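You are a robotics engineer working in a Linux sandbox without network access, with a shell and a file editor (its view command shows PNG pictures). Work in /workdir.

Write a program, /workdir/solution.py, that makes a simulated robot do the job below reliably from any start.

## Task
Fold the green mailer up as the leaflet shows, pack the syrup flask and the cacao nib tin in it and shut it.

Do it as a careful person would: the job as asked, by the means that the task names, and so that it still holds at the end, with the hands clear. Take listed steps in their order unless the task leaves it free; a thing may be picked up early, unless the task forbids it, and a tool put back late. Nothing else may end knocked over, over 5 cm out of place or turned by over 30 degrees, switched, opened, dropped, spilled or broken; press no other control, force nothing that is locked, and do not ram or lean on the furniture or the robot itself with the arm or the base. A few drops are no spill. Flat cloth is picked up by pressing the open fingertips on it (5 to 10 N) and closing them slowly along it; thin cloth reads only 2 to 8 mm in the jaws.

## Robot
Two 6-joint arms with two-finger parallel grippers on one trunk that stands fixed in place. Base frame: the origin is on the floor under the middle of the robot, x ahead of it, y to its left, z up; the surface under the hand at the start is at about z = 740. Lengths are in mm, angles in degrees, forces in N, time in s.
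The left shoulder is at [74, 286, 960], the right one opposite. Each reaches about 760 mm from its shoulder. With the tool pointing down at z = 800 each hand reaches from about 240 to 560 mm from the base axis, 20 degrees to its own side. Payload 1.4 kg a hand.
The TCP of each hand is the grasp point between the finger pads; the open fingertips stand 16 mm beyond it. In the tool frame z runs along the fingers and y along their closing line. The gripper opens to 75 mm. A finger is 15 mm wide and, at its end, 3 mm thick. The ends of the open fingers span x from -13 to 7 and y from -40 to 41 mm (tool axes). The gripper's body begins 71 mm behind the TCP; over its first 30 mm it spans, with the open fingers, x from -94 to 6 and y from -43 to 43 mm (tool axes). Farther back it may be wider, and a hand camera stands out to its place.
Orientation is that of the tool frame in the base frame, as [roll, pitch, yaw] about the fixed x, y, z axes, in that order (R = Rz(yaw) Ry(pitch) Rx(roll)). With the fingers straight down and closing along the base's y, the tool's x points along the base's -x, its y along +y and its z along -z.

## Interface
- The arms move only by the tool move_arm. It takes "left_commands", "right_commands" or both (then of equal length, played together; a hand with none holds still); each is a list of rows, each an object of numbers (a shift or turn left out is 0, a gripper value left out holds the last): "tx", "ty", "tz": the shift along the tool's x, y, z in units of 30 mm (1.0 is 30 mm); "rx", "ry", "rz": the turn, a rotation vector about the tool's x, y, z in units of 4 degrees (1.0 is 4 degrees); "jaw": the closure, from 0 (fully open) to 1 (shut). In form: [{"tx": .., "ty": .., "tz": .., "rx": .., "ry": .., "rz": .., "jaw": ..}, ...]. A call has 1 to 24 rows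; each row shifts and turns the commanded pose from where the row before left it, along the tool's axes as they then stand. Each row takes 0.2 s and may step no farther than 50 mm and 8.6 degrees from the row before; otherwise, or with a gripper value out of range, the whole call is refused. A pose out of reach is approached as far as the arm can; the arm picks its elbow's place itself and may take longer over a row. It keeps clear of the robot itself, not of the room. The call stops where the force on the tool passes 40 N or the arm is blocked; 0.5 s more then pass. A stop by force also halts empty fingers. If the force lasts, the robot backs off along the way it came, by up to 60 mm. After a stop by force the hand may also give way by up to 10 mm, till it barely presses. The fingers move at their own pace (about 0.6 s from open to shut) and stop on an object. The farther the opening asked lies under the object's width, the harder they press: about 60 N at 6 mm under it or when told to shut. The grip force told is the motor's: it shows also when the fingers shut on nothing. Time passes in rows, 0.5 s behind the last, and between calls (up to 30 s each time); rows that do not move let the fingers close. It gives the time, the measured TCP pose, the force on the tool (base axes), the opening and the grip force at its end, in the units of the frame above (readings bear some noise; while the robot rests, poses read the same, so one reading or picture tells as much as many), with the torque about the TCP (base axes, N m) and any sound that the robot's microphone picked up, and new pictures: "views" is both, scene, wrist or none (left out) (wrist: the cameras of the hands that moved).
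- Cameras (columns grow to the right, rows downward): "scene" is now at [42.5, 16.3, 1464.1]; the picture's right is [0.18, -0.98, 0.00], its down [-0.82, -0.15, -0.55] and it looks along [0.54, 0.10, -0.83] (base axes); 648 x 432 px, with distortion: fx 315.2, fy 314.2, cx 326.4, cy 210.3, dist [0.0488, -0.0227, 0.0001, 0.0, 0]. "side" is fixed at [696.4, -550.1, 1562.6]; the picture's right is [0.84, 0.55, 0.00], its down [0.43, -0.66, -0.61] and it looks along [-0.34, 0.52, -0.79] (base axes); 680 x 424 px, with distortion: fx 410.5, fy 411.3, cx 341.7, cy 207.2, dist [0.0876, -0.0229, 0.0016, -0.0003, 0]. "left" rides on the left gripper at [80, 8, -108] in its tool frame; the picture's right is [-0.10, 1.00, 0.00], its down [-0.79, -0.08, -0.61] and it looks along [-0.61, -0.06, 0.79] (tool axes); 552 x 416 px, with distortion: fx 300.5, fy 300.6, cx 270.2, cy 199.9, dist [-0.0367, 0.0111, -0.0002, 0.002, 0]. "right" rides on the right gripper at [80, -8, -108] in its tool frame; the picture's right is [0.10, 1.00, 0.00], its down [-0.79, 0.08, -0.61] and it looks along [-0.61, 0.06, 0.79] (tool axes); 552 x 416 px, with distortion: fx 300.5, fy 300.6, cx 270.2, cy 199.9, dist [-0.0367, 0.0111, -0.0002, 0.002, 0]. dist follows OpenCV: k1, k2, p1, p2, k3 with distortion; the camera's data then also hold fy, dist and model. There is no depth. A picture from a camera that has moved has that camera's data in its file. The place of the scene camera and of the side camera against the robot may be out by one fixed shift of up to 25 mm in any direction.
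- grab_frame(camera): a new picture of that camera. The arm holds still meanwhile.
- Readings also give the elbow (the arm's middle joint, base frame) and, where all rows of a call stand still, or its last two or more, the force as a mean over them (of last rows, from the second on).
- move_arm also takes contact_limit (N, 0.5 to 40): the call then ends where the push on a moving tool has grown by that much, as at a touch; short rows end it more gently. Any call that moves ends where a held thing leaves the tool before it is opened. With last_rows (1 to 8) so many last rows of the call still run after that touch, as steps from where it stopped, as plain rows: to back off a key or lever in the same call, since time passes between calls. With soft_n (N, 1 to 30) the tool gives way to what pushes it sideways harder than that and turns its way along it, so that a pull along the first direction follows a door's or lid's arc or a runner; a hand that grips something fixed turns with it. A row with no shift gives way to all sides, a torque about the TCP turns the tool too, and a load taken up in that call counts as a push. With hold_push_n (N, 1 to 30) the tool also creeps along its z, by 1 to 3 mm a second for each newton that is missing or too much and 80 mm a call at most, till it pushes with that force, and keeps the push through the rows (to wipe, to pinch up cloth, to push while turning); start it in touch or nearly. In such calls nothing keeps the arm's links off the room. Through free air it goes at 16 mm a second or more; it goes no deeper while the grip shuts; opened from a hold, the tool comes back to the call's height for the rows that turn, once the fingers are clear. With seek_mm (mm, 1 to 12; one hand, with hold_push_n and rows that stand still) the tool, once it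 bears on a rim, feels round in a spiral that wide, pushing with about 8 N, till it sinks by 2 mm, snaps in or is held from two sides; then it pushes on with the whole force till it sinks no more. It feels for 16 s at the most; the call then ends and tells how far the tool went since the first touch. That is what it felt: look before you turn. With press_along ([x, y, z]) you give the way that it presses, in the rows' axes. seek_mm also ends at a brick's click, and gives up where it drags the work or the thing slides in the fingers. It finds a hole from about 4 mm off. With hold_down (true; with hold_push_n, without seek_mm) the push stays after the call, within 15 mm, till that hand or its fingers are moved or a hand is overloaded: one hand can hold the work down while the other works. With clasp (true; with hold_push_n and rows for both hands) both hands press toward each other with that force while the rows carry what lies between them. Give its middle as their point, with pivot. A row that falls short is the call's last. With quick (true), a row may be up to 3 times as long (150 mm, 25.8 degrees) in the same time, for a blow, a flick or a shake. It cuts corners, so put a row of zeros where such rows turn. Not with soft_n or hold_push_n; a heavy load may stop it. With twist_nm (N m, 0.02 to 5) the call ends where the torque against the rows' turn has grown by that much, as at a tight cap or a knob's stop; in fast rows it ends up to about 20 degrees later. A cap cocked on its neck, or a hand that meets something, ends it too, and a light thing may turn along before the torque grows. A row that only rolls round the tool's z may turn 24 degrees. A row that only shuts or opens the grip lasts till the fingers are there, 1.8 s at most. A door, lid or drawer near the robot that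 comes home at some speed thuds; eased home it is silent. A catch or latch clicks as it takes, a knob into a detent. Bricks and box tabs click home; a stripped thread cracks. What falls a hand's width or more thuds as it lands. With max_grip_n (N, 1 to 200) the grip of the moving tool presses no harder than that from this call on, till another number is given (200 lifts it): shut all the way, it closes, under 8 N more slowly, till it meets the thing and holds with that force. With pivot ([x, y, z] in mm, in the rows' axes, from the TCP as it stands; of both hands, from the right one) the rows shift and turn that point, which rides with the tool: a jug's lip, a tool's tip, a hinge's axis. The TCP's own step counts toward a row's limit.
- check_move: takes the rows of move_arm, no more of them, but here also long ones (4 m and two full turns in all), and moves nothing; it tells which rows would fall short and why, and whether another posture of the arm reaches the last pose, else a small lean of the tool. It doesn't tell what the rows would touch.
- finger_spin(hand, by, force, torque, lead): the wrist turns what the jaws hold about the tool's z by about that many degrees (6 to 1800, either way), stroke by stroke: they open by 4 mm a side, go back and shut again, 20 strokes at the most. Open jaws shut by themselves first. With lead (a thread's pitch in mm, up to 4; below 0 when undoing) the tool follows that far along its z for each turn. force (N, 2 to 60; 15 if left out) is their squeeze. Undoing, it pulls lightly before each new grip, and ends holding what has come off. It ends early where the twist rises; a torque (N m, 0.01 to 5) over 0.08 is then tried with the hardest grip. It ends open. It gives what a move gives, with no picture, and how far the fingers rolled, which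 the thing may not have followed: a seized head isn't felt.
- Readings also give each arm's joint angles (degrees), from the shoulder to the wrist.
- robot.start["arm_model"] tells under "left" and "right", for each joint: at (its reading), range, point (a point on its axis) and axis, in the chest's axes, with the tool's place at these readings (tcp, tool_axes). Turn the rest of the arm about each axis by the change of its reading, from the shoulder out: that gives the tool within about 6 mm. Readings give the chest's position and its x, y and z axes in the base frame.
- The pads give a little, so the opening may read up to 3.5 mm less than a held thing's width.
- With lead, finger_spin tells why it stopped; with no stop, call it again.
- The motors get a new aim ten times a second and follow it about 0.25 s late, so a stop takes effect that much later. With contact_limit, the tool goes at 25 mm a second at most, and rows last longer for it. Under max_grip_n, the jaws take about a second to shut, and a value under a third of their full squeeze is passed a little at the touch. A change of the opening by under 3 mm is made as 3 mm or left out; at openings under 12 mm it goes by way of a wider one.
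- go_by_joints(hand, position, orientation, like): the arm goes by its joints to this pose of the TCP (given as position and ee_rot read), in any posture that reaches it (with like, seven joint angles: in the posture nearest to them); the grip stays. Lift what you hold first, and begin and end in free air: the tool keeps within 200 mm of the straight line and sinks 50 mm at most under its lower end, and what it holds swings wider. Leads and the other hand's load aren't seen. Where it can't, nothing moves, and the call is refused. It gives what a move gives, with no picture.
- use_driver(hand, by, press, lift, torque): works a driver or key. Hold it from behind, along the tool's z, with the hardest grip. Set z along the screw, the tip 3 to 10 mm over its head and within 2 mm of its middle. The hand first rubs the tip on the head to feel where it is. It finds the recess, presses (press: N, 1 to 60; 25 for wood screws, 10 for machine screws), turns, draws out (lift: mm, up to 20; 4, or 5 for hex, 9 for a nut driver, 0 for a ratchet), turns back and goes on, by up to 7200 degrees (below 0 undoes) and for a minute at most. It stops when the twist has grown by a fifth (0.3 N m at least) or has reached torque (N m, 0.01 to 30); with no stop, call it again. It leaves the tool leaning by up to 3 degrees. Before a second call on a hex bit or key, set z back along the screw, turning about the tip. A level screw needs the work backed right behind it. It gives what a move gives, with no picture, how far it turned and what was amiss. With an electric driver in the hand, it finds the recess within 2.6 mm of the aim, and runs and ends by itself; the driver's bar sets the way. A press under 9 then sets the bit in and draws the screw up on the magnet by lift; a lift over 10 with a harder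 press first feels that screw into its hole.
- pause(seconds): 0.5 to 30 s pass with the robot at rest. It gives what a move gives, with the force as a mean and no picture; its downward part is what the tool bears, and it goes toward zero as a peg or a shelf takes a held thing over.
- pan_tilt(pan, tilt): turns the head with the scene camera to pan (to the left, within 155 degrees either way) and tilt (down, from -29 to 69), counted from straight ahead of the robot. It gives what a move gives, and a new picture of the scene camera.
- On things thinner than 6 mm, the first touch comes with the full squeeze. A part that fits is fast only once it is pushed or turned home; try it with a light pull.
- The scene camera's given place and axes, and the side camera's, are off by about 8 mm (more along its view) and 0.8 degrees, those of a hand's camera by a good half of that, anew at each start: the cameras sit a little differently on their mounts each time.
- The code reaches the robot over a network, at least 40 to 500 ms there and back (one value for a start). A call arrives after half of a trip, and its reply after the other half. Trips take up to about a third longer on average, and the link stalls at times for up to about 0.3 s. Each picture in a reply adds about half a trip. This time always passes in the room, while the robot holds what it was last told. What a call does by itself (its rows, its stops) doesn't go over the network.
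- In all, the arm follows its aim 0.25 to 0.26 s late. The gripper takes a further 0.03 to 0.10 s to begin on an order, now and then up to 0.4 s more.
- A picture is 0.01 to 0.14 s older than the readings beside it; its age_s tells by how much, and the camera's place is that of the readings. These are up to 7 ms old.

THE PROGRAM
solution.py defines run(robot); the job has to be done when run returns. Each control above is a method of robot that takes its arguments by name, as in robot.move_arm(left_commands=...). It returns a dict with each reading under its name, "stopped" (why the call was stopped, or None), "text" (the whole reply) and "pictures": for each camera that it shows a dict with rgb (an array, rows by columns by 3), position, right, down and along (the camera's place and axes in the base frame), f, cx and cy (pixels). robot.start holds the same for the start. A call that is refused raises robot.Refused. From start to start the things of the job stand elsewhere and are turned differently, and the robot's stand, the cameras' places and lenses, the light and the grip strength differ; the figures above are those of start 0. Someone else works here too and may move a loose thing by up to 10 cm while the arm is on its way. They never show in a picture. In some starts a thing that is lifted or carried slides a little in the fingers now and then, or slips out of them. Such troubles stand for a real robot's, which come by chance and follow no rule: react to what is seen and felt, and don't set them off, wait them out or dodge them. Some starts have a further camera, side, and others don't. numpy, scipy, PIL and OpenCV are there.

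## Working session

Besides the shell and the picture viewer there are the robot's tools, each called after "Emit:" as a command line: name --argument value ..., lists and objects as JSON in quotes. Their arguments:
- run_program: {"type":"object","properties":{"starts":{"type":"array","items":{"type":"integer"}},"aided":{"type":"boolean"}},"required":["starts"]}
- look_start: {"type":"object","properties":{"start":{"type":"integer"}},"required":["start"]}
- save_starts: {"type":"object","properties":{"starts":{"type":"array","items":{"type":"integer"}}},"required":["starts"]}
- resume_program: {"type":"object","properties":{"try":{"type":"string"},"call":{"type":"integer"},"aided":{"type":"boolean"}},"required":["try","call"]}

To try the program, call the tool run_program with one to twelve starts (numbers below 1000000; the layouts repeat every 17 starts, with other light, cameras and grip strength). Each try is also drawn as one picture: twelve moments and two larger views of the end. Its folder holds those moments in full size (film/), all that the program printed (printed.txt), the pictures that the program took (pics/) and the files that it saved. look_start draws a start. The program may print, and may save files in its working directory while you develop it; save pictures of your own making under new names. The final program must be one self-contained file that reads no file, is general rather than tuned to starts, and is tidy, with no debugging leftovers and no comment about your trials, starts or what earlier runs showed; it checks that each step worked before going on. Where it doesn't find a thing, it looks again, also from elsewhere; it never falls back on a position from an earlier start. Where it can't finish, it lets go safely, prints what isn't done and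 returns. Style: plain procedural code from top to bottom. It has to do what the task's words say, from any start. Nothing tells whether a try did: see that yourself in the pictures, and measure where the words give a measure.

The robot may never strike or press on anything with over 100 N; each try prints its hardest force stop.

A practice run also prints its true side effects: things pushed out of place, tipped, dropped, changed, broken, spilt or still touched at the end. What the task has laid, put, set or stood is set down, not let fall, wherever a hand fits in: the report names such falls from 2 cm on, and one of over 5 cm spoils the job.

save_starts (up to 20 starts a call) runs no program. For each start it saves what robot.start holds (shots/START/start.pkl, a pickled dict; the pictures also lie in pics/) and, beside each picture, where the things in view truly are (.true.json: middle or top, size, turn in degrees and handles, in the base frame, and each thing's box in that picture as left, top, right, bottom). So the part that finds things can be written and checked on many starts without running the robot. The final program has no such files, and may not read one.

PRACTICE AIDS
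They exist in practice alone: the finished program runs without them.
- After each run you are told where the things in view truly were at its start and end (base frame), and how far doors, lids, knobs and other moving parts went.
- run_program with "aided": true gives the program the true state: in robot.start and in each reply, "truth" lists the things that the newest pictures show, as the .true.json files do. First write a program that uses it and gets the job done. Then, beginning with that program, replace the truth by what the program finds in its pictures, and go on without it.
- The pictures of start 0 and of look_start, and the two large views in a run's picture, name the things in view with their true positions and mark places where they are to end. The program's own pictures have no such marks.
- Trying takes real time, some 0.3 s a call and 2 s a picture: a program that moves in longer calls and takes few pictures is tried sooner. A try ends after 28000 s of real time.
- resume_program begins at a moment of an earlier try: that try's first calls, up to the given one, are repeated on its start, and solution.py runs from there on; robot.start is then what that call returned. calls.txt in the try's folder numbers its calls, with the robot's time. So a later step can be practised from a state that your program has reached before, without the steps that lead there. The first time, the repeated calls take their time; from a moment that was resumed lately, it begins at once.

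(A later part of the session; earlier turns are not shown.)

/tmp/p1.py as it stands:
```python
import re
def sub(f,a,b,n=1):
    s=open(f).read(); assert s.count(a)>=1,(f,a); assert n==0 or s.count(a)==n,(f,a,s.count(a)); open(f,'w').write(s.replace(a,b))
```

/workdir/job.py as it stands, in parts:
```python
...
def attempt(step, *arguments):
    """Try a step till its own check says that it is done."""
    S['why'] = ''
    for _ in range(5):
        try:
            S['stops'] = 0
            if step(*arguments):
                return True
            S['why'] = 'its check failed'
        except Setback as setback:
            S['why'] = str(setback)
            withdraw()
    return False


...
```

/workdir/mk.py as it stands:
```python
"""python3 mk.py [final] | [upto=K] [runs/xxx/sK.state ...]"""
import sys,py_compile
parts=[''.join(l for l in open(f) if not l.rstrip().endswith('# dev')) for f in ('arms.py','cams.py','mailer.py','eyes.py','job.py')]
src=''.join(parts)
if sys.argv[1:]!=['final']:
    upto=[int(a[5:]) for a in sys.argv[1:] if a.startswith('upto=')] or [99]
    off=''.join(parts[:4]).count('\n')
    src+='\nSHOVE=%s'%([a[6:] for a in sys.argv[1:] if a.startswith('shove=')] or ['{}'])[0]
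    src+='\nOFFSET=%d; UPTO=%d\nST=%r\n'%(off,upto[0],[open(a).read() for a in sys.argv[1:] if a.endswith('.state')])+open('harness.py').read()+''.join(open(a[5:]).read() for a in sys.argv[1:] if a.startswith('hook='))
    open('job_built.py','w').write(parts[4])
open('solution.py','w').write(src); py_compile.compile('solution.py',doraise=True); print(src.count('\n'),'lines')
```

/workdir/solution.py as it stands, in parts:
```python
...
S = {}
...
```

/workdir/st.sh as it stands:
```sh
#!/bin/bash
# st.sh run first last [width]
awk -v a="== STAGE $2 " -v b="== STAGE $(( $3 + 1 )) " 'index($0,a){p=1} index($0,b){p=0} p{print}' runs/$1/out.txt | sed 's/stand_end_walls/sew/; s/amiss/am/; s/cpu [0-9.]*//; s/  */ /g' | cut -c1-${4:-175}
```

```bash
cd /workdir && ./st.sh 066_start209 11 11 200; echo; ./st.sh 066_start102 8 8 150 | grep -vE "RESEAT|withdraw" | head -70
```

```text
== STAGE 11 pack cacao nib tin call 314 t 548.8 real 777
315 SURVEY pack:746 (379 -3 -88) true (377 0 741 -87 0) am 0.00 | 
316 t551 park:21 l(-507 -132 208) lag(-1 2 2) F(2 -1 -2) o60 | 
317 t552 RESEAT left (-1 0 -1) (0 0 0) (0 0 0) (0 0 0) None
318 ITEM cacao nib tin (444 -414 -33) true (450 -411 750 -33 0)
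319 t555 pick:731 r(412 51 57) lag(0 -1 -2) F(0 0 0) o75 | 
320 ITEM cacao nib tin (437 -422 -33) true (450 -411 750 -33 0)
321 t556 pick:736 r(417 47 11) lag(0 -2 -3) F(0 2 0) o75 | 
322 t557 pick:736 r(417 45 9) lag(1 -1 -1) F(-1 1 1) o75 | 
323 t560 pick:739 r(417 44 8) lag(1 -1 0) F(-1 1 1) o52 | cacao=(452 -408 750 -33 0)
324 t561 pack:758 r(417 42 51) lag(1 1 2) F(0 2 0) o42 | cacao=(443 -411 750 -34 0) !! stopped in row 2 (right hand): the held thing left the tool; the commanded pose is now the measured one
 WITHDRAW stopped in row 2 (right hand): the held thing left the tool; the commanded pose is now the measured one
326 
327 t562 withdraw:951 r(417 42 51) lag(0 0 0) F(0 -2 0) o17 | 
328 t563 withdraw:952 r(417 43 50) lag(0 0 1) F(1 1 0) o0 | 
329 t565 withdraw:953 r(408 33 118) lag(1 3 5) F(1 0 -2) o0 | 
330 t566 withdraw:954 r(408 34 160) lag(0 2 5) F(0 -1 -2) o0 | 
331 t567 withdraw:956 r(335 -97 197) lag(-2 -4 -2) F(0 1 0) o0 | 
332 t568 RESEAT right (2 -1 1) (0 0 -1) (0 -1 0) (0 0 -1) None
333 t570 withdraw:956 l(-345 -78 195) lag(-1 2 0) F(0 -2 0) o60 | 
334 t571 RESEAT left (-1 -1 0) (0 0 0) (-1 -1 0) (0 0 0) None
335 t572 RESEAT right (0 -1 0) (0 0 -1) (0 -1 0) (0 0 -1) None
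336 t572 RESEAT left (-1 -1 0) (0 0 0) (-1 -1 0) (0 0 0) None
337 SURVEY pack:746 (379 -3 -88) true (377 0 741 -87 0) am 0.00 | 
339 t574 park:21 l(-508 -129 210) lag(0 -1 0) F(1 -1 0) o60 r(490 -166 209) lag(1 -1 1) F(0 -1 0) o0 | 
340 t575 RESEAT left (1 0 1) (0 0 0) (1 0 1) (1 0 0) None
341 t576 RESEAT right (0 0 0) (0 0 0) (0 0 0) (0 0 0) None
342 ITEM cacao nib tin (437 -413 -35) true (443 -411 750 -34 0)
343 t579 pick:731 r(411 45 58) lag(1 -2 -3) F(1 -1 2) o75 | 
344 ITEM cacao nib tin (431 -421 -35) true (443 -411 750 -34 0)
345 t581 pick:736 r(416 42 10) lag(0 -3 -2) F(-1 0 0) o75 | 
346 t581 pick:736 r(415 37 7) lag(2 -1 1) F(0 1 2) o75 | 
347 t582 pick:736 r(416 37 8) lag(3 1 0) F(0 -1 0) o75 | 
348 t583 pick:736 r(417 40 9) lag(2 0 -1) F(-1 0 1) o75 | 
349 t586 pick:739 r(418 41 9) lag(1 0 -1) F(-1 0 1) o52 | cacao=(446 -407 750 -35 0)
350 t587 pack:758 r(417 39 49) lag(3 1 4) F(0 0 -1) o52 | cacao=(444 -406 789 -35 1)
351 t591 pack:759 r(212 1 55) lag(-2 2 2) F(0 -1 -2) o52 | cacao=(393 -211 795 90 8)
352 SURVEY pack:760 (379 -3 -88) true (377 0 741 -87 0) am 0.00 | 
353 t594 pack:761 r(3 -8 107) lag(-3 3 1) F(3 -2 -2) o52 | cacao=(376 -3 848 91 9)
354 t595 pack:762 r(0 -1 53) lag(0 4 -1) F(0 0 -1) o52 | cacao=(381 1 793 91 9)
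355 t596 pack:762 r(2 2 51) lag(-2 5 1) F(1 -1 -2) o52 | box=(377 0 742 -87 0) cacao=(384 0 792 91 9)
356 t597 pack:763 r(2 2 39) lag(-2 6 -3) F(0 0 5) o52 | box=(377 0 741 -87 0) cacao=(383 -2 778 91 8)
357 t598 pack:772 r(1 5 37) lag(-1 4 -1) F(0 -1 0) o60 | box=(377 0 742 -87 0) cacao=(383 -2 775 91 0) lid=-4
358 t601 pack:773 r(214 -8 141) lag(1 -1 1) F(-1 1 0) o60 | box=(377 0 741 -87 0) lid=-1
359 t604 park:21 r(332 -102 194) lag(1 1 1) F(0 2 0) o60 | 
360 t605 RESEAT right (0 1 0) (0 0 0) (0 1 -1) (0 0 0) None
== RESULT 11 pack True | box=(377 0 741 -87 0) syrup=(382 11 754 94 0) cacao=(383 -2 775 91 0) Lfe=90 Llin=88 Ltop=92 Lwal=90 front=89 back=89 Lbe=90 Rwal=90 Rfe=90 Rbe=90 lid=-1 Rtop=91 Rlin=88

== STAGE 8 close_right_wall call 156 t 299.1 real 432
157 SURVEY close_right_wall:655 (377 10 -89) true (374 4 741 -90 0) am 0.00 back 43/44 front 53/53 Rwal 56/58 Rtop 13/-1 Rlin -13/-1 Lbe 81/78 Lfe 83/
158 t304 hold:408 r(39 -11 42) lag(2 1 -2) F(0 0 1) o30 | 
159 t307 hold:409 r(36 -3 11) lag(3 -1 -8) F(1 0 23) o30 | 
160 t309 close_right_wall:666 l(-119 2 126) lag(-1 -2 -1) F(0 3 -1) o30 | 
161 t311 draw_wall:498 l(-74 65 101) lag(0 -1 -1) F(-1 -3 0) o24 | 
162 t313 draw_wall:499 l(-76 65 70) lag(2 -1 0) F(-1 0 5) o24 | back=42
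163 t315 draw_wall:500 l(-76 15 60) lag(2 11 6) F(-1 0 6) o24 | Rbe=84 back=85 lid=-2
164 t316 draw_wall:502 l(-76 13 92) lag(0 2 1) F(0 1 0) o24 | Rbe=82 back=64
165 t317 draw_wall:498 l(-75 -47 101) lag(1 -4 -1) F(-1 1 -1) o24 | 
166 t319 draw_wall:499 l(-74 -46 72) lag(0 -5 -2) F(-1 -1 7) o24 | Lfe=84 front=56
167 t320 draw_wall:500 l(-74 -23 65) lag(0 -3 1) F(0 2 4) o24 | Lfe=86 front=75
168 t322 draw_wall:502 l(-75 -24 97) lag(1 1 2) F(1 0 -2) o24 | Lfe=81 front=69
169 t324 unhold:415 r(53 -28 145) lag(-3 0 5) F(1 1 -1) o30 | 
170 t326 close_right_wall:671 r(216 -15 163) lag(-1 1 2) F(-1 -2 -1) o30 | 
171 SURVEY close_right_wall:672 (376 9 -89) true (374 4 741 -90 0) am 0.00 back 63/64 front 70/69 | 
172 t329 bear_on_ears:524 l(-72 2 101) lag(0 -2 -3) F(-1 1 0) o75 stay -0.3 roll 0.6/0.0 | 
173 t332 bear_on_ears:526 l(-75 1 69) lag(3 -1 1) F(-1 2 8) o75 stay -0.3 roll 1.3/2.5 | box=(374 4 742 -90 0)
174 t333 bear_on_ears:532 l(-76 -3 67) lag(4 3 3) F(-1 -1 13) o75 stay -0.3 roll 0.2/2.5 | box=(374 4 741 -90 0) Lbe=80 back=68 front=64
175 t334 bear_on_ears:532 l(-77 -5 65) lag(5 5 5) F(-1 0 14) o75 stay 0.8 roll -0.6/2.5 | box=(374 4 742 -90 0) back=70 front=62
176 t335 lift_rails:513 l(-77 -10 70) lag(0 5 -2) F(-1 -1 3) o75 | box=(374 4 741 -90 0) back=66
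177 t337 lift_rails:514 l(-120 -3 123) lag(0 3 2) F(1 -2 1) o75 | back=64
 WITHDRAW an end wall has given way
179 
194 SURVEY close_right_wall:655 (377 10 -89) true (374 4 741 -90 0) am 0.00 back 63/64 front 63/61 Rwal 56/57 Rtop 11/-1 Rlin -12/-1 Lbe 82/79 Lfe 83/
195 t359 bear_on_ears:524 l(-72 2 100) lag(0 -2 -2) F(0 -3 1) o75 stay 2.4 roll 0.4/0.0 | 
196 t361 bear_on_ears:526 l(-76 8 69) lag(4 -8 1) F(0 1 9) o75 stay 2.4 roll 2.7/2.5 | box=(374 4 742 -90 0)
197 t364 bear_on_ears:526 l(-76 1 69) lag(4 -5 1) F(-2 2 9) o75 stay 2.4 roll 2.1/2.5 | 
198 t365 bear_on_ears:532 l(-78 4 68) lag(6 -7 2) F(-1 2 10) o74 stay 2.4 roll 2.0/2.5 | 
199 t366 bear_on_ears:532 l(-79 6 67) lag(7 -10 3) F(-1 1 12) o74 stay 2.4 roll 2.0/2.5 | box=(373 4 742 -90 0) Lfe=79
200 t367 bear_on_ears:532 l(-80 6 65) lag(8 -10 5) F(-1 2 18) o74 stay 1.4 roll 2.1/2.5 | Lbe=78 front=64
201 t369 sew:552 l(-78 5 62) lag(6 -9 3) F(-1 2 17) o46 stay 0.4 roll 1.0/1.3 | box=(373 4 741 -90 0) Lbe=80 back=74 front=74
202 SURVEY sew:553 (376 10 -89) true (373 4 741 -90 0) am 0.00 back 74/74 front 73/74 | 
203 t371 lift_rails:513 l(-77 5 70) lag(-1 1 -4) F(-1 -1 5) o46 | box=(374 3 741 -91 0) Lbe=82 Lfe=76 back=66 front=69
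204 t374 lift_rails:514 l(-120 -4 122) lag(0 4 3) F(1 -1 0) o46 | back=64
 WITHDRAW the end walls do not stand upright
206 
216 SURVEY close_right_wall:655 (378 9 -90) true (374 3 741 -91 0) am 0.00 back 64/64 front 68/69 Rwal 52/57 Rtop 22/-1 Rlin -18/-1 Lbe 85/83 Lfe 79/7
217 t388 hold:408 r(39 -9 46) lag(2 0 -6) F(1 0 0) o30 | 
218 t391 hold:409 r(36 -3 12) lag(2 -1 -9) F(0 -1 22) o30 | 
219 t395 sweep_ear:431 l(-126 -44 42) lag(1 -1 0) F(0 0 2) o0 | 
220 t396 sweep_ear:432 l(-102 -40 43) lag(2 -1 -2) F(0 0 2) o0 | Lfe=82
221 t398 sweep_ear:437 l(-59 -63 30) lag(1 4 1) F(-1 1 2) o0 | Lfe=166 front=52
222 t400 sweep_ear:438 l(-200 -20 80) lag(0 0 0) F(-1 0 0) o0 | Lfe=86
223 SURVEY close_right_wall:665 (377 9 -90) true (374 3 741 -91 0) am 0.00 back 64/64 front 54/53 Lbe 85/83 Lfe 86/86 | 
224 t402 close_right_wall:666 l(-120 -2 122) lag(0 2 3) F(0 0 -1) o0 | 
225 t404 draw_wall:498 l(-75 -48 100) lag(1 -2 0) F(-1 1 0) o24 | 
226 t405 draw_wall:499 l(-76 -46 72) lag(2 -4 -2) F(0 2 5) o24 | Lfe=88 front=55
227 t407 draw_wall:500 l(-74 -21 65) lag(0 -5 1) F(1 2 2) o24 | front=77
228 t409 draw_wall:502 l(-75 -22 98) lag(1 1 2) F(0 1 -1) o24 | Lfe=86 front=69
229 t411 unhold:415 r(47 -29 147) lag(3 2 3) F(0 0 -1) o30 | 
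230 t413 close_right_wall:671 r(215 -16 164) lag(0 2 1) F(-1 -1 0) o30 | 
231 SURVEY close_right_wall:672 (377 9 -90) true (374 3 741 -91 0) am 0.00 back 64/64 front 70/69 | 
232 t416 bear_on_ears:524 l(-71 0 101) lag(-1 0 -3) F(-1 1 1) o75 stay 0.4 roll 0.2/0.0 | 
233 t418 bear_on_ears:526 l(-74 1 69) lag(2 -1 1) F(0 2 8) o75 stay 0.4 roll 1.5/2.5 | Lbe=84 Lfe=88
234 t419 bear_on_ears:532 l(-75 2 68) lag(3 -3 2) F(1 0 12) o75 stay 0.4 roll 1.5/2.5 | front=67
235 t420 bear_on_ears:532 l(-76 2 67) lag(4 -3 3) F(1 2 14) o75 stay 0.4 roll 1.3/2.5 | back=66
236 t421 bear_on_ears:532 l(-78 -7 64) lag(6 6 6) F(2 2 17) o75 stay 0.4 roll -1.3/2.5 | box=(374 3 742 -91 0) back=73 front=58
237 t423 lift_rails:513 l(-76 -12 70) lag(-2 6 -3) F(-1 -2 4) o75 | box=(373 3 741 -91 0) Lfe=86 back=68
238 t425 lift_rails:514 l(-119 -6 121) lag(-1 6 4) F(0 -1 0) o75 | back=64
 WITHDRAW an end wall has given way
240 
255 SURVEY close_right_wall:655 (376 9 -90) true (373 3 741 -91 0) am 0.00 back 64/64 front 59/58 Rwal 56/57 Rtop 20/-1 Rlin -23/-1 Lbe 85/83 Lfe 88/8
256 t446 hold:408 r(40 -8 42) lag(1 -1 -2) F(0 0 1) o30 | 
257 t449 hold:409 r(35 -2 13) lag(3 -2 -10) F(1 -1 23) o30 | 
258 t452 close_right_wall:666 l(-121 -2 125) lag(1 2 0) F(0 0 1) o75 | 
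259 t453 draw_wall:498 l(-75 -48 101) lag(1 2 -1) F(0 0 0) o24 | 
260 t455 draw_wall:499 l(-75 -45 71) lag(1 -1 -1) F(0 0 4) o24 | Lfe=88 front=60
261 t456 draw_wall:500 l(-75 -24 65) lag(1 -2 1) F(-1 -2 5) o24 | Lfe=90 front=77
262 t458 draw_wall:502 l(-74 -25 96) lag(-1 1 3) F(0 0 0) o24 | Lfe=86 front=69
```

```bash
cd /workdir && python3 - <<'E'
exec(open('/tmp/p1.py').read())
sub('job.py',"""    S['why'] = ''
    for _ in range(5):""","""    S['why'] = ''
    for _ in range(8):""")
E
python3 mk.py final; awk 'length>120' solution.py | wc -l; grep -nE "# dev|truth|open\(|pickle|print\(" solution.py; cat cams.py eyes.py
```

```text
1747 lines
0
1745:            print('Not done:', ', '.join(what for what, *_ in STEPS[k:]) + '.', S['why'])
1747:    print('The mailer is folded, packed and shut.')


# ---------------------------------------------------------------- cameras

def camera_pose(picture):
    u, _, v = np.linalg.svd(np.column_stack([picture['right'], picture['down'], picture['along']]))
    return vec(*picture['position']), u @ v


def project(picture, pose, points):
    Y = (np.asarray(points, float) - pose[0]) @ pose[1]
    z = np.maximum(Y[..., 2], 5)
    x, y = Y[..., 0] / z, Y[..., 1] / z
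    k1, k2, p1, p2, k3 = picture.get('dist', np.zeros(5))
    r = np.minimum(x * x + y * y, 2.5)
    g = 1 + r * (k1 + r * (k2 + r * k3))
    return np.stack([picture['f'] * (x * g + 2 * p1 * x * y + p2 * (r + 2 * x * x)) + picture['cx'],
                     picture.get('fy', picture['f']) * (y * g + p1 * (r + 2 * y * y) + 2 * p2 * x * y)
                     + picture['cy']], -1)


def sample(image, uv):
    return cv2.remap(image, np.float32(uv[..., 0]), np.float32(uv[..., 1]), cv2.INTER_LINEAR)


def mount(hand, x):
    p, R = S['mount'][hand]
    return p + x[15:18], rv(x[18:21]) @ R


HALF = np.array([(0, -114.6), (7, -117.5), (10, -124.6), (93, -124.6), (93, -122.5), (120, -121), (143, -108),
                 (143, -62), (140, -58.8), (93, -58.8), (93, -57.2), (163.5, -57.2), (163.5, -53.2), (235.7, -50.8),
                 (235.7, 50.8), (163.5, 53.2), (163.5, 57.2), (93, 57.2), (93, 58.8), (140, 58.8), (143, 62),
                 (143, 108), (120, 121), (93, 122.5), (83, 127), (100, 131.7), (112.5, 138.3), (125, 148.7),
                 (135, 161), (142.5, 174), (142.5, 207.5), (83, 229), (83, 236), (77.7, 236), (77.7, 279),
                 (75.5, 288), (69, 295), (60, 297.3), (0, 297.3)], float)
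OUTLINE = np.vstack([HALF, HALF[-2:0:-1] * [-1, 1]])


def rim(polygon, step=4.0):
    """Points along an anticlockwise polygon, and their outward normals."""
    points, normals = [], []
    for a, b in zip(polygon, np.roll(polygon, -1, 0)):
        n = int(norm(b - a) / step)
        for k in range(n):
            points.append([*(a + (b - a) * (k + .5) / n), 0])
            normals.append(unit([b[1] - a[1], a[0] - b[0], 0]))
    return np.array(points), np.array(normals)


def fit_flat(picture, pose, search=10):
    """The camera's pose against the flat blank, from the blank's outline, with its information matrix."""
    p, R = pose
    image = cv2.GaussianBlur(picture['rgb'].astype(np.float32), (0, 0), .7)
    red = image[..., 0].copy()
    green = np.float32((image[..., 1] > 1.15 * red) & (image[..., 1] > 40))
    bright = np.float32((red > 100) & (image[..., 1] < 1.1 * red))
    edge, N = rim(OUTLINE)
    soft = cv2.GaussianBlur(green - bright, (0, 0), 3)
    turns = [R @ rv([a, b, 0]) for a in range(-search, search + 1) for b in range(-search, search + 1)]
    scores = [sample(soft, project(picture, (p, Q), np.stack([edge - 4 * N, edge + 4 * N]))) for Q in turns]
    R = turns[np.argmax([np.maximum(v[0], 0) @ np.maximum(-v[1], 0) for v in scores])]
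    for reach in (14, 9, 5, 3, 3):
        P = edge + np.outer(((p - edge) * N).sum(1) < 0, [0, 0, CARD])
        uv = project(picture, (p, R), P)
        n = (project(picture, (p, R), P + np.cross([0, 0, 1], N)) - uv)[:, ::-1] * [1, -1]
        n *= (np.sign(((project(picture, (p, R), P + N) - uv) * n).sum(1)) / (np.hypot(*n.T) + 1e-9))[:, None]
        s = np.arange(-reach - 4, reach + 4.1, .5)
        lines = uv[:, None] + s[None, :, None] * n[:, None]
        values = sample(red, lines)
        slope = values[:, 9:-7] - values[:, 7:-9]
        good = slope * (sample(green, lines)[:, :-16] > .9) * (sample(bright, lines)[:, 16:] > .9)
        i = np.arange(len(P))
        k = np.clip(np.argmax(good * np.exp(-(s[8:-8] / reach) ** 2 / 2), 1), 1, good.shape[1] - 2)
        ok = (good[i, k] > 12) & ((P - p) @ R[:, 2] > 30)
        if ok.sum() < 40:
            return None
        bend = np.minimum(slope[i, k - 1] - 2 * slope[i, k] + slope[i, k + 1], -1e-3)
        offset = s[8:-8][k] + .5 * np.clip(.5 * (slope[i, k - 1] - slope[i, k + 1]) / bend, -1, 1)
        found = uv + offset[:, None] * n

        def misses(x):
            d = project(picture, (p + x[:3], rv(x[3:]) @ R), P[ok]) - found[ok]
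            return np.r_[(d * n[ok]).sum(1), x[:3] / 20, x[3:] / 5]

        fit = least_squares(misses, np.zeros(6), loss='cauchy', f_scale=reach / 4)
        p, R = p + fit.x[:3], rv(fit.x[3:]) @ R
    if np.median(abs(fit.fun)) > .7:
        return None
    spread = 2 * np.linalg.inv(fit.jac.T @ fit.jac) + np.diag([.5] * 3 + [.1] * 3) ** 2
    return dict(pose=(p, R), weight=np.linalg.cholesky(np.linalg.inv(spread)).T)


def fingertips(hand, reply):
    """Pairs of (point in the fingertip frame, its pixel) for the finger ends in a wrist picture."""
    picture, gap = reply['pictures'][hand], reply[hand + '_opening']
    pairs = []
    for y in ((-gap / 2 - 1, gap / 2 + 1) if gap > 20 else (0,)):
        point = vec(5.5, y, 0)
        u, v = np.int32(project(picture, S['mount'][hand], point)) - [45, 35]
        patch = cv2.GaussianBlur(picture['rgb'][v:v + 80, u:u + 90, 1].astype(np.float32), (0, 0), .6)
        patch = cv2.resize(patch, None, fx=4, fy=4, interpolation=cv2.INTER_CUBIC)
        dark = np.percentile(patch[-40:], 12)
        level = (dark + np.percentile(patch[:60], 40)) / 2
        for _ in range(2):
            count, labels, stats, _ = cv2.connectedComponentsWithStats(np.uint8(patch < level))
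            rooted = [k for k in range(1, count)
                      if stats[k, 1] + stats[k, 3] == len(patch) and 24 < stats[k, 1] < len(patch) - 24]
            if not rooted:
                break
            k = max(rooted, key=lambda j: stats[j, 4])
            top = stats[k, 1]
            columns = np.nonzero(labels[top:top + 10] == k)[1]
            above = patch[top - 20:top - 8, int(columns.mean())].mean()
            level = (patch[top + 10:top + 24, int(columns.mean())].mean() + above) / 2
        else:
            if np.ptp(columns) < 56 and above > 1.4 * dark:
                pairs.append((point, vec(u + (columns.mean() + .5) / 4 - .5, v + top / 4 - .5)))
    return pairs


def box_frame(x):
    return vec(x[0], x[1], TABLE), rot(2, x[2])


def calibrate(views, tips, lenses, guess, spread):
    """Fit both arms' errors and the blank's place to wrist views of the blank and of the fingertips."""
    def unpack(y):
        arms = {h: ARM_MEAN + ARM_SPREAD * y[3 + 21 * k:24 + 21 * k] for k, h in enumerate(HANDS)}
        return guess + spread * y[:3], arms

    def misses(y):
        place, arms = unpack(y)
        out = []
        for h in HANDS:
            m = mount(h, arms[h])
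            out += [(project(lenses[h], m, point) - pixel) / .7 for point, pixel in tips[h]]
            if views[h]:
                for view, *pose in zip(views[h], *true_poses(h, np.array([v['q'] for v in views[h]]), arms[h])):
                    p, R = compose(invert(box_frame(place)), compose(pose, m))
                    turn = np.degrees(cv2.Rodrigues(R @ view['pose'][1].T)[0][:, 0])
                    out.append(view['weight'] @ np.r_[p - view['pose'][0], turn])
        r = np.concatenate(out)
        return np.r_[y, r / (1 + r * r / 4) ** .25]

    fit = least_squares(misses, np.zeros(45))
    S['place'], S['arm'] = unpack(fit.x)


# ---------------------------------------------------------------- seeing the mailer

PLATE = [(170, -400, 893), (170, 400, 893), (-100, 400, 893), (-100, -400, 893)]
View = namedtuple('View', 'picture pose colours green known')


def balanced(picture):
    """The picture with the table top made white."""
    rgb = cv2.GaussianBlur(picture['rgb'].astype(np.float32), (0, 0), .5)
    light = rgb.min(2)
    return rgb / np.median(rgb[light >= np.percentile(light, 80)], 0)


def warm(colours):
    red, green, blue = np.moveaxis(colours, 2, 0)
    return (red - blue > .22 * (red + blue) + .015) & (red > 1.1 * green)


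def view_of(picture, pose):
    """How much of each pixel is green card, and which pixels the robot does not hide."""
    colours, square = balanced(picture), np.ones((3, 3), np.uint8)
    excess = colours[..., 1] - colours[..., 0]
    tint = excess / (colours[..., 1] + colours[..., 0] + .03)
    pure = np.clip((tint / np.median(np.r_[.25, tint[tint > .12]]) - .3) / .45, 0, 1)
    wide = np.ones((5, 5), np.uint8)
    share = np.clip(1.12 * excess / np.maximum(cv2.dilate(cv2.blur(excess, (3, 3)), wide), .05), 0, 1)
    green = np.maximum(pure, share * cv2.dilate(pure, wide)) * (colours[..., 2] < 1.08 * colours[..., 1] + .02)
    links, hands = np.zeros((2, *green.shape), np.uint8)
    for h in HANDS:
        tips, _, joints, _ = (value[0] for value in chain(h, ik(h, reading(h))[0]))
        for mask, a, b, width in ((links, joints[1], joints[2], 100), (links, joints[2], joints[3], 95),
                                  (hands, joints[3], tips, 280)):
            depth = ((a + b) / 2 - pose[0]) @ pose[1][:, 2]
            if depth > 150:
                cv2.line(mask, *np.int32(project(picture, pose, [a, b])).tolist(), 1, int(picture['f'] * width / depth))
    cv2.fillConvexPoly(links, np.int32(project(picture, pose, PLATE)), 1)
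    dark = hands & (colours.max(2) < .52) & (pure < .3) & ~warm(colours)
    dark = cv2.morphologyEx(dark, cv2.MORPH_OPEN, np.ones((4, 4), np.uint8))
    return View(picture, pose, colours, green, np.float32(links | cv2.dilate(dark, square, iterations=2) == 0))


def drawn(view, place, folds, window):
    """The mailer's green faces as they would show in a window (left, top, width, height) of a view."""
    pose = compose(invert(box_frame(place)), view.pose)
    canvas, slabs = np.zeros((window[3] * 3, window[2] * 3), np.uint8), []
    for name, (_, _, _, corners) in PANELS.items():
        p, R = panel(name, folds)
        heights = (0, CARD) if (pose[0] - p) @ R[:, 2] > CARD / 2 else (CARD, 0)
        slabs.append((name, np.array([[(x, y, z) for x, y in corners] for z in heights]) @ R.T + p))

    def pixels(points):
        return np.int32((project(view.picture, pose, points) - window[:2] + 1 / 3) * 48)

    for name, slab in sorted(slabs, key=lambda s: -norm(s[1].mean((0, 1)) - pose[0])):
        far, near = pixels(slab)
        cv2.fillConvexPoly(canvas, cv2.convexHull(np.vstack([far, near])), 255, 8, 4)
        for i, j in CUTS[name]:
            cv2.fillConvexPoly(canvas, np.array([far[i], far[j], near[j], near[i]]), 0, 8, 4)
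        cv2.fillConvexPoly(canvas, near, 255, 8, 4)
        if name == 'base':
            cv2.fillPoly(canvas, list(pixels(SLOTS)), 0, 8, 4)
    return np.float32(cv2.resize(canvas, window[2:], interpolation=cv2.INTER_AREA)) / 255


def search_mailer(view, place, folds, turns):
    """Where in the whole picture the mailer fits best."""
    signs, best = (2 * view.green - 1) * view.known, (-np.inf, None)
    size = signs.shape[::-1]
    for turn in turns:
        u, v = np.int32(project(view.picture, view.pose, vec(*place[:2], TABLE))).tolist()
        shape = drawn(view, place + [0, 0, turn], folds, (u - 150, v - 150, 300, 300))
        scores = cv2.filter2D(signs, -1, shape, anchor=(150, 150), borderType=cv2.BORDER_CONSTANT)
        if scores.max() > best[0]:
            best = scores.max(), vec(*on_table(view, np.unravel_index(scores.T.argmax(), size))[:2], place[2] + turn)
    return best[1]


def on_table(view, pixel, height=0):
    """The point of a level over the table that shows at a pixel."""
    ray = vec(0, 0, 1)
    for _ in range(6):
        ray[:2] += (pixel - project(view.picture, (np.zeros(3), np.eye(3)), ray * 100)) / view.picture['f']
    ray = view.pose[1] @ ray
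    return view.pose[0] + ray * (TABLE + height - view.pose[0][2]) / ray[2]


def fit_mailer(view, place, folds, free=(), scan=()):
    """The mailer's place and the angles of the free creases that match a view best, and the share left amiss.
    The creases in scan are tried through their whole range."""
    names = list(dict.fromkeys([*scan, *free]))
    reach = np.array([(x, y, z) for x in (-260, 260) for y in (-150, 320) for z in (0, 130)], float)
    corners = project(view.picture, compose(invert(box_frame(place)), view.pose), reach)
    low, high = (np.int32(np.clip(c, 0, view.green.shape[::-1])).tolist() for c in (corners.min(0), corners.max(0)))
    window = *low, high[0] - low[0], high[1] - low[1]
    green, known = (image[low[1]:high[1], low[0]:high[0]] for image in (view.green, view.known))
    x = vec(*place, *(folds.get(name, 0) for name in names))
    steps = vec(1.5, 1.5, .5, *[2.5] * len(names))
    most = vec(*[np.inf] * 3, *({'front': 94, 'back': 94, 'lid': 92}.get(name, 140) for name in names))

    def misses(y, blur):
        wrong = (drawn(view, y[:3], {**folds, **dict(zip(names, y[3:]))}, window) - green) * known
        return cv2.GaussianBlur(wrong, (0, 0), blur).ravel()

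    for blur in (3, 1.5, .8):
        for k in range(3, 3 + len(scan) * (blur > 1)):
            trials = [np.r_[x[:k], angle, x[k + 1:]] for angle in (x[k], *np.arange(0, min(most[k], 121), 8))]
            x = min(trials, key=lambda y: norm(misses(y, .8)))
        for _ in range(4):
            r = misses(x, blur)
            J = np.array([misses(x + d, blur) - misses(x - d, blur) for d in np.diag(steps)]).T / 2
            move_by = -np.linalg.solve(J.T @ J + .02 * np.eye(len(x)), J.T @ r)
            trials = [np.minimum(x + steps * np.clip(move_by * f, -6, 6), most) for f in (0, .5, 1, 2)]
            x = min(trials, key=lambda y: norm(misses(y, blur)))
            if abs(move_by).max() < .15:
                break
    folds = {**folds, **dict(zip(names, x[3:].tolist()))}
    shape = drawn(view, x[:3], folds, window) * known
    near_it = cv2.dilate(shape, np.ones((9, 9), np.uint8)) > .5
    return x[:3], folds, float((abs(misses(x, 1.2)).reshape(shape.shape)[near_it] > .5).sum() / (shape.sum() + 1))


# ---------------------------------------------------------------- seeing the flask and the tin

# length (without the flask's cap), width and height
ITEMS = {'syrup flask': vec(92, 52, 22), 'cacao nib tin': vec(80, 52, 20)}


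def item_mask(view, name):
    """The pixels that have an item's colour."""
    red, _, blue = np.moveaxis(view.colours, 2, 0)
    return np.uint8(warm(view.colours) & ((red > .55) & (red - blue > .3) if name == 'syrup flask' else red < .62))


def block(view, size, place, floor=0):
    """The outline in a view of a block that stands on the table."""
    corners = np.array([(x, y, z) for x in (-.5, .5) for y in (-.5, .5) for z in (0, 1)]) * size + [0, 0, floor]
    p, R = box_frame(place)
    return cv2.convexHull(np.float32(project(view.picture, view.pose, corners @ R.T + p)))[:, 0]


def find_item(view, name):
    """The place (x, y, turn) of an item that lies flat on the table, or None."""
    size, found = ITEMS[name], []
    red, green, blue = np.moveaxis(view.colours, 2, 0)
    stain = np.clip(2 * (red - blue) if name == 'syrup flask' else 1.7 - 2 * green - view.green, 0, 1)

    def contrasts(place, width):
        outline = block(view, size - [1, 1, 0], place)
        sides = np.roll(outline, -1, 0) - outline
        lengths = np.hypot(*sides.T)
        points = outline[:, None] + np.linspace(.1, .9, 9)[:, None] * sides[:, None]
        normals = (sides[:, ::-1] * [1, -1] / lengths[:, None])[:, None] * width
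        steps = sample(stain, points - normals) - sample(stain, points + normals)
        return steps, sample(view.known, points) * lengths[:, None] / (9 * lengths.sum())

    def score(place, width):
        return -np.multiply(*contrasts(place, width)).sum()

    mask = cv2.morphologyEx(item_mask(view, name), cv2.MORPH_CLOSE, np.ones((5, 5), np.uint8))
    for contour in cv2.findContours(mask, cv2.RETR_EXTERNAL, cv2.CHAIN_APPROX_NONE)[0]:
        place = vec(*on_table(view, np.float32(cv2.minAreaRect(contour)[0]), size[2] * .7)[:2], 0)
        area = cv2.contourArea(block(view, size, place))
        if not (150 < place[0] < 850 and abs(place[1]) < 750
                and .35 * area < cv2.contourArea(cv2.convexHull(contour)) < 1.5 * area):
            continue
        pixel = area ** .5 / 30
        place = min((place + [x, y, turn] for x in (-7, 0, 7) for y in (-7, 0, 7) for turn in range(-90, 90, 12)),
                    key=lambda guess: score(guess, 2 * pixel))
        for width in (1.6 * pixel, max(.9, .6 * pixel)):
            place = minimize(score, place, width, 'Nelder-Mead',
                             options=dict(initial_simplex=place + 3 * np.eye(4, 3), xatol=.2, fatol=.002)).x
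        steps, weights = contrasts(place, max(1.2, pixel))
        found.append(((weights * (steps > .2)).sum(), place))
    sure, place = max(found, key=lambda f: f[0], default=(0, None))
    return place if sure > .62 else None
```

```bash
cd /workdir && mkdir -p bak/067 && cp arms.py cams.py eyes.py mailer.py job.py harness.py solution.py bak/067/ && md5sum solution.py && ls runs | grep -cE "start3(0[0-9]|1[01])$"
```

```text
7deb9593b64f85f2d478e97a6b697db8  solution.py
0
```

Emit:
run_program --starts '[300,301,302,303,304,305,306,307,308,309,310,311]'

```text
start 300: the program ran to its end; ended at 687 s after 346 calls; force stops 0; side effects: none; picture: runs/067_start300/film.png
truly, at the start (base frame, mm): green mailer middle [455.0, -57.0, 741.0], turned -110.0 degrees; syrup flask middle [457.0, 288.0, 751.0], turned 9.0 degrees; green mailer inside top [458.0, -59.0, 743.0], turned -110.0 degrees; cacao nib tin middle [624.0, -358.0, 750.0], turned -148.0 degrees; green mailer right front ear middle [331.0, -136.0, 741.0], turned to -0.0 degrees (shut 90.0, open 0.0); green mailer right outer wall middle [412.0, -178.0, 741.0], turned to -0.0 degrees (shut 90.0, open 0.0); green mailer right wall top middle [399.0, -214.0, 741.0], turned to 0.0 degrees (shut 90.0, open 0.0); green mailer right inner wall middle [386.0, -249.0, 741.0], turned to 0.0 degrees (shut 90.0, open 0.0); green mailer left front ear middle [409.0, 81.0, 741.0], turned to -0.0 degrees (shut 90.0, open 0.0); green mailer front wall middle [369.0, -27.0, 741.0], turned to 0.0 degrees (shut 90.0, open 0.0); green mailer right back ear middle [500.0, -196.0, 741.0], turned to 0.0 degrees (shut 90.0, open 0.0); green mailer left outer wall middle [497.0, 63.0,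 741.0], turned to -0.0 degrees (shut 90.0, open 0.0); green mailer back wall middle [540.0, -88.0, 741.0], turned to -0.0 degrees (shut 90.0, open 0.0); green mailer left wall top middle [510.0, 99.0, 741.0], turned to 0.0 degrees (shut 90.0, open 0.0); green mailer left inner wall middle [523.0, 134.0, 741.0], turned to 0.0 degrees (shut 90.0, open 0.0); green mailer right lid wing middle [588.0, -219.0, 741.0], turned to 0.0 degrees (shut 90.0, open 0.0)
truly, at the end (base frame, mm): green mailer middle [357.0, 1.0, 741.0], turned -89.0 degrees; syrup flask middle [384.0, -5.0, 754.0], turned -89.0 degrees; green mailer inside top [361.0, 1.0, 743.0], turned -89.0 degrees; cacao nib tin middle [380.0, -1.0, 775.0], turned -90.0 degrees; green mailer right wall top middle [357.0, -89.0, 810.0], turned to 91.1 degrees (shut 90.0, open 0.0); green mailer left wall top middle [356.0, 91.0, 810.0], turned to 91.7 degrees (shut 90.0, open 0.0); green mailer right front ear middle [326.0, -90.0, 775.0], turned to 89.5 degrees (shut 90.0, open 0.0); green mailer right outer wall middle [357.0, -93.0, 776.0], turned to 89.6 degrees (shut 90.0, open 0.0); green mailer left front ear middle [324.0, 91.0, 775.0], turned to 89.5 degrees (shut 90.0, open 0.0); green mailer right inner wall middle [357.0, -86.0, 776.0], turned to 88.3 degrees (shut 90.0, open 0.0); green mailer left outer wall middle [356.0, 94.0, 776.0], turned to 89.6 degrees (shut 90.0, open 0.0); green mailer right lid wing middle [359.0, -80.0, 783.0], turned to 93.1 degrees (shut 90.0, open 0.0); green mailer left inner wall middle [356.0, 87.0, 776.0], turned to 87.7 degrees (shut 90.0, open 0.0); green mailer right back ear middle [388.0, -89.0, 774.0], turned to 89.5 degrees (shut 90.0, open 0.0); green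 mailer left lid wing middle [357.0, 82.0, 783.0], turned to 93.0 degrees (shut 90.0, open 0.0); green mailer left back ear middle [386.0, 91.0, 774.0], turned to 89.5 degrees (shut 90.0, open 0.0)
truly, parts that move: green mailer right front ear turns from 90 (shut) to 0 (open) degrees: -0 at the start, -3.2 to 163.5 on the way, 89.5 at the end; green mailer right outer wall turns from 90 (shut) to 0 (open) degrees: -0 at the start, -0.4 to 121.2 on the way, 89.6 at the end; green mailer right wall top turns from 90 (shut) to 0 (open) degrees: 0 at the start, -3.4 to 98 on the way, 91.1 at the end; green mailer right inner wall turns from 90 (shut) to 0 (open) degrees: 0 at the start, -3.1 to 106.9 on the way, 88.3 at the end; green mailer left front ear turns from 90 (shut) to 0 (open) degrees: -0 at the start, -1.9 to 166.8 on the way, 89.5 at the end; green mailer front wall turns from 90 (shut) to 0 (open) degrees: 0 at the start, -8 to 137.5 on the way, 89.3 at the end; green mailer right back ear turns from 90 (shut) to 0 (open) degrees: 0 at the start, -0.9 to 156.8 on the way, 89.5 at the end; green mailer left outer wall turns from 90 (shut) to 0 (open) degrees: -0 at the start, -1.9 to 90.4 on the way, 89.6 at the end
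The mailer is folded, packed and shut.

start 301: the program ran to its end; ended at 672 s after 371 calls; force stops 0; side effects: none; picture: runs/067_start301/film.png
truly, at the start (base frame, mm): green mailer middle [361.0, 14.0, 741.0], turned -73.0 degrees; syrup flask middle [465.0, 357.0, 751.0], turned 25.0 degrees; green mailer inside top [365.0, 15.0, 743.0], turned -73.0 degrees; cacao nib tin middle [450.0, -325.0, 750.0], turned 157.0 degrees; green mailer right front ear middle [310.0, -122.0, 741.0], turned to -0.0 degrees (shut 90.0, open 0.0); green mailer left wall top middle [311.0, 172.0, 741.0], turned to 0.0 degrees (shut 90.0, open 0.0); green mailer left inner wall middle [300.0, 208.0, 741.0], turned to 0.0 degrees (shut 90.0, open 0.0); green mailer left outer wall middle [323.0, 136.0, 741.0], turned to -0.0 degrees (shut 90.0, open 0.0); green mailer left back ear middle [412.0, 151.0, 741.0], turned to 0.0 degrees (shut 90.0, open 0.0); green mailer right outer wall middle [400.0, -108.0, 741.0], turned to -0.0 degrees (shut 90.0, open 0.0); green mailer front wall middle [275.0, -13.0, 741.0], turned to 0.0 degrees (shut 90.0, open 0.0); green mailer right wall top middle [411.0, -144.0, 741.0], turned to 0.0 degrees (shut 90.0, open 0.0); green mailer right inner wall middle [422.0, -179.0, 741.0], turned to 0.0 degrees (shut 90.0, open 0.0); green mailer left front ear middle [241.0, 97.0, 741.0], turned to -0.0 degrees (shut 90.0, open 0.0); green mailer left lid wing middle [501.0, 171.0, 741.0], turned to 0.0 degrees (shut 90.0, open 0.0); green mailer right back ear middle [481.0, -69.0, 741.0], turned to 0.0 degrees (shut 90.0, open 0.0)
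truly, at the end (base frame, mm): green mailer middle [370.0, -3.0, 741.0], turned -92.0 degrees; syrup flask middle [399.0, -9.0, 754.0], turned -92.0 degrees; green mailer inside top [374.0, -3.0, 743.0], turned -92.0 degrees; cacao nib tin middle [398.0, -5.0, 775.0], turned -92.0 degrees; green mailer left wall top middle [374.0, 87.0, 810.0], turned to 91.4 degrees (shut 90.0, open 0.0); green mailer right wall top middle [367.0, -93.0, 810.0], turned to 90.5 degrees (shut 90.0, open 0.0); green mailer left front ear middle [342.0, 88.0, 775.0], turned to 89.5 degrees (shut 90.0, open 0.0); green mailer right front ear middle [335.0, -92.0, 775.0], turned to 89.5 degrees (shut 90.0, open 0.0); green mailer left outer wall middle [374.0, 91.0, 776.0], turned to 89.6 degrees (shut 90.0, open 0.0); green mailer right outer wall middle [367.0, -96.0, 776.0], turned to 89.6 degrees (shut 90.0, open 0.0); green mailer left inner wall middle [374.0, 83.0, 776.0], turned to 88.0 degrees (shut 90.0, open 0.0); green mailer right inner wall middle [367.0, -89.0, 776.0], turned to 88.9 degrees (shut 90.0, open 0.0); green mailer left lid wing middle [375.0, 78.0, 783.0], turned to 92.6 degrees (shut 90.0, open 0.0); green mailer right lid wing middle [369.0, -84.0, 783.0], turned to 92.6 degrees (shut 90.0, open 0.0); green mailer right back ear middle [397.0, -94.0, 774.0], turned to 89.5 degrees (shut 90.0, open 0.0); green mailer left back ear middle [404.0, 86.0, 774.0], turned to 89.5 degrees (shut 90.0, open 0.0)
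truly, parts that move: green mailer right front ear turns from 90 (shut) to 0 (open) degrees: -0 at the start, -3.7 to 163.6 on the way, 89.5 at the end; green mailer left wall top turns from 90 (shut) to 0 (open) degrees: 0 at the start, 0 to 99.6 on the way, 91.4 at the end; green mailer left inner wall turns from 90 (shut) to 0 (open) degrees: 0 at the start, 0 to 108.7 on the way, 88 at the end; green mailer left outer wall turns from 90 (shut) to 0 (open) degrees: -0 at the start, -2 to 90.4 on the way, 89.6 at the end; green mailer left back ear turns from 90 (shut) to 0 (open) degrees: 0 at the start, -0.4 to 160.8 on the way, 89.5 at the end; green mailer right outer wall turns from 90 (shut) to 0 (open) degrees: -0 at the start, -0 to 120.8 on the way, 89.6 at the end; green mailer front wall turns from 90 (shut) to 0 (open) degrees: 0 at the start, -7.9 to 137.5 on the way, 89.2 at the end; green mailer right wall top turns from 90 (shut) to 0 (open) degrees: 0 at the start, -3.8 to 99.2 on the way, 90.5 at the end
The mailer is folded, packed and shut.

start 302: the program ran to its end; ended at 842 s after 382 calls; force stops 0; side effects: none; picture: runs/067_start302/film.png
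truly, at the start (base frame, mm): green mailer middle [423.0, 70.0, 741.0], turned -70.0 degrees; syrup flask middle [560.0, 445.0, 751.0], turned 65.0 degrees; green mailer inside top [427.0, 71.0, 743.0], turned -70.0 degrees; cacao nib tin middle [539.0, -237.0, 750.0], turned 50.0 degrees; green mailer left inner wall middle [353.0, 261.0, 741.0], turned to 0.0 degrees (shut 90.0, open 0.0); green mailer left wall top middle [366.0, 226.0, 741.0], turned to 0.0 degrees (shut 90.0, open 0.0); green mailer right inner wall middle [492.0, -121.0, 741.0], turned to 0.0 degrees (shut 90.0, open 0.0); green mailer right front ear middle [378.0, -69.0, 741.0], turned to -0.0 degrees (shut 90.0, open 0.0); green mailer left outer wall middle [379.0, 190.0, 741.0], turned to -0.0 degrees (shut 90.0, open 0.0); green mailer left front ear middle [299.0, 147.0, 741.0], turned to -0.0 degrees (shut 90.0, open 0.0); green mailer right wall top middle [480.0, -86.0, 741.0], turned to 0.0 degrees (shut 90.0, open 0.0)
truly, at the end (base frame, mm): green mailer middle [397.0, -1.0, 741.0], turned -91.0 degrees; syrup flask middle [425.0, -11.0, 754.0], turned -91.0 degrees; green mailer inside top [401.0, -1.0, 743.0], turned -91.0 degrees; cacao nib tin middle [425.0, 1.0, 775.0], turned 89.0 degrees; green mailer left wall top middle [397.0, 89.0, 810.0], turned to 91.0 degrees (shut 90.0, open 0.0); green mailer right wall top middle [396.0, -92.0, 810.0], turned to 91.1 degrees (shut 90.0, open 0.0); green mailer left front ear middle [366.0, 89.0, 775.0], turned to 89.5 degrees (shut 90.0, open 0.0); green mailer right front ear middle [364.0, -91.0, 775.0], turned to 89.5 degrees (shut 90.0, open 0.0); green mailer left outer wall middle [397.0, 92.0, 776.0], turned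 to 89.6 degrees (shut 90.0, open 0.0); green mailer right outer wall middle [396.0, -95.0, 776.0], turned to 89.6 degrees (shut 90.0, open 0.0); green mailer left inner wall middle [397.0, 85.0, 776.0], turned to 88.4 degrees (shut 90.0, open 0.0); green mailer left lid wing middle [399.0, 79.0, 783.0], turned to 93.8 degrees (shut 90.0, open 0.0); green mailer right inner wall middle [396.0, -88.0, 776.0], turned to 88.3 degrees (shut 90.0, open 0.0); green mailer right lid wing middle [397.0, -82.0, 783.0], turned to 94.1 degrees (shut 90.0, open 0.0); green mailer left back ear middle [428.0, 88.0, 774.0], turned to 89.5 degrees (shut 90.0, open 0.0); green mailer right back ear middle [426.0, -92.0, 774.0], turned to 89.5 degrees (shut 90.0, open 0.0)
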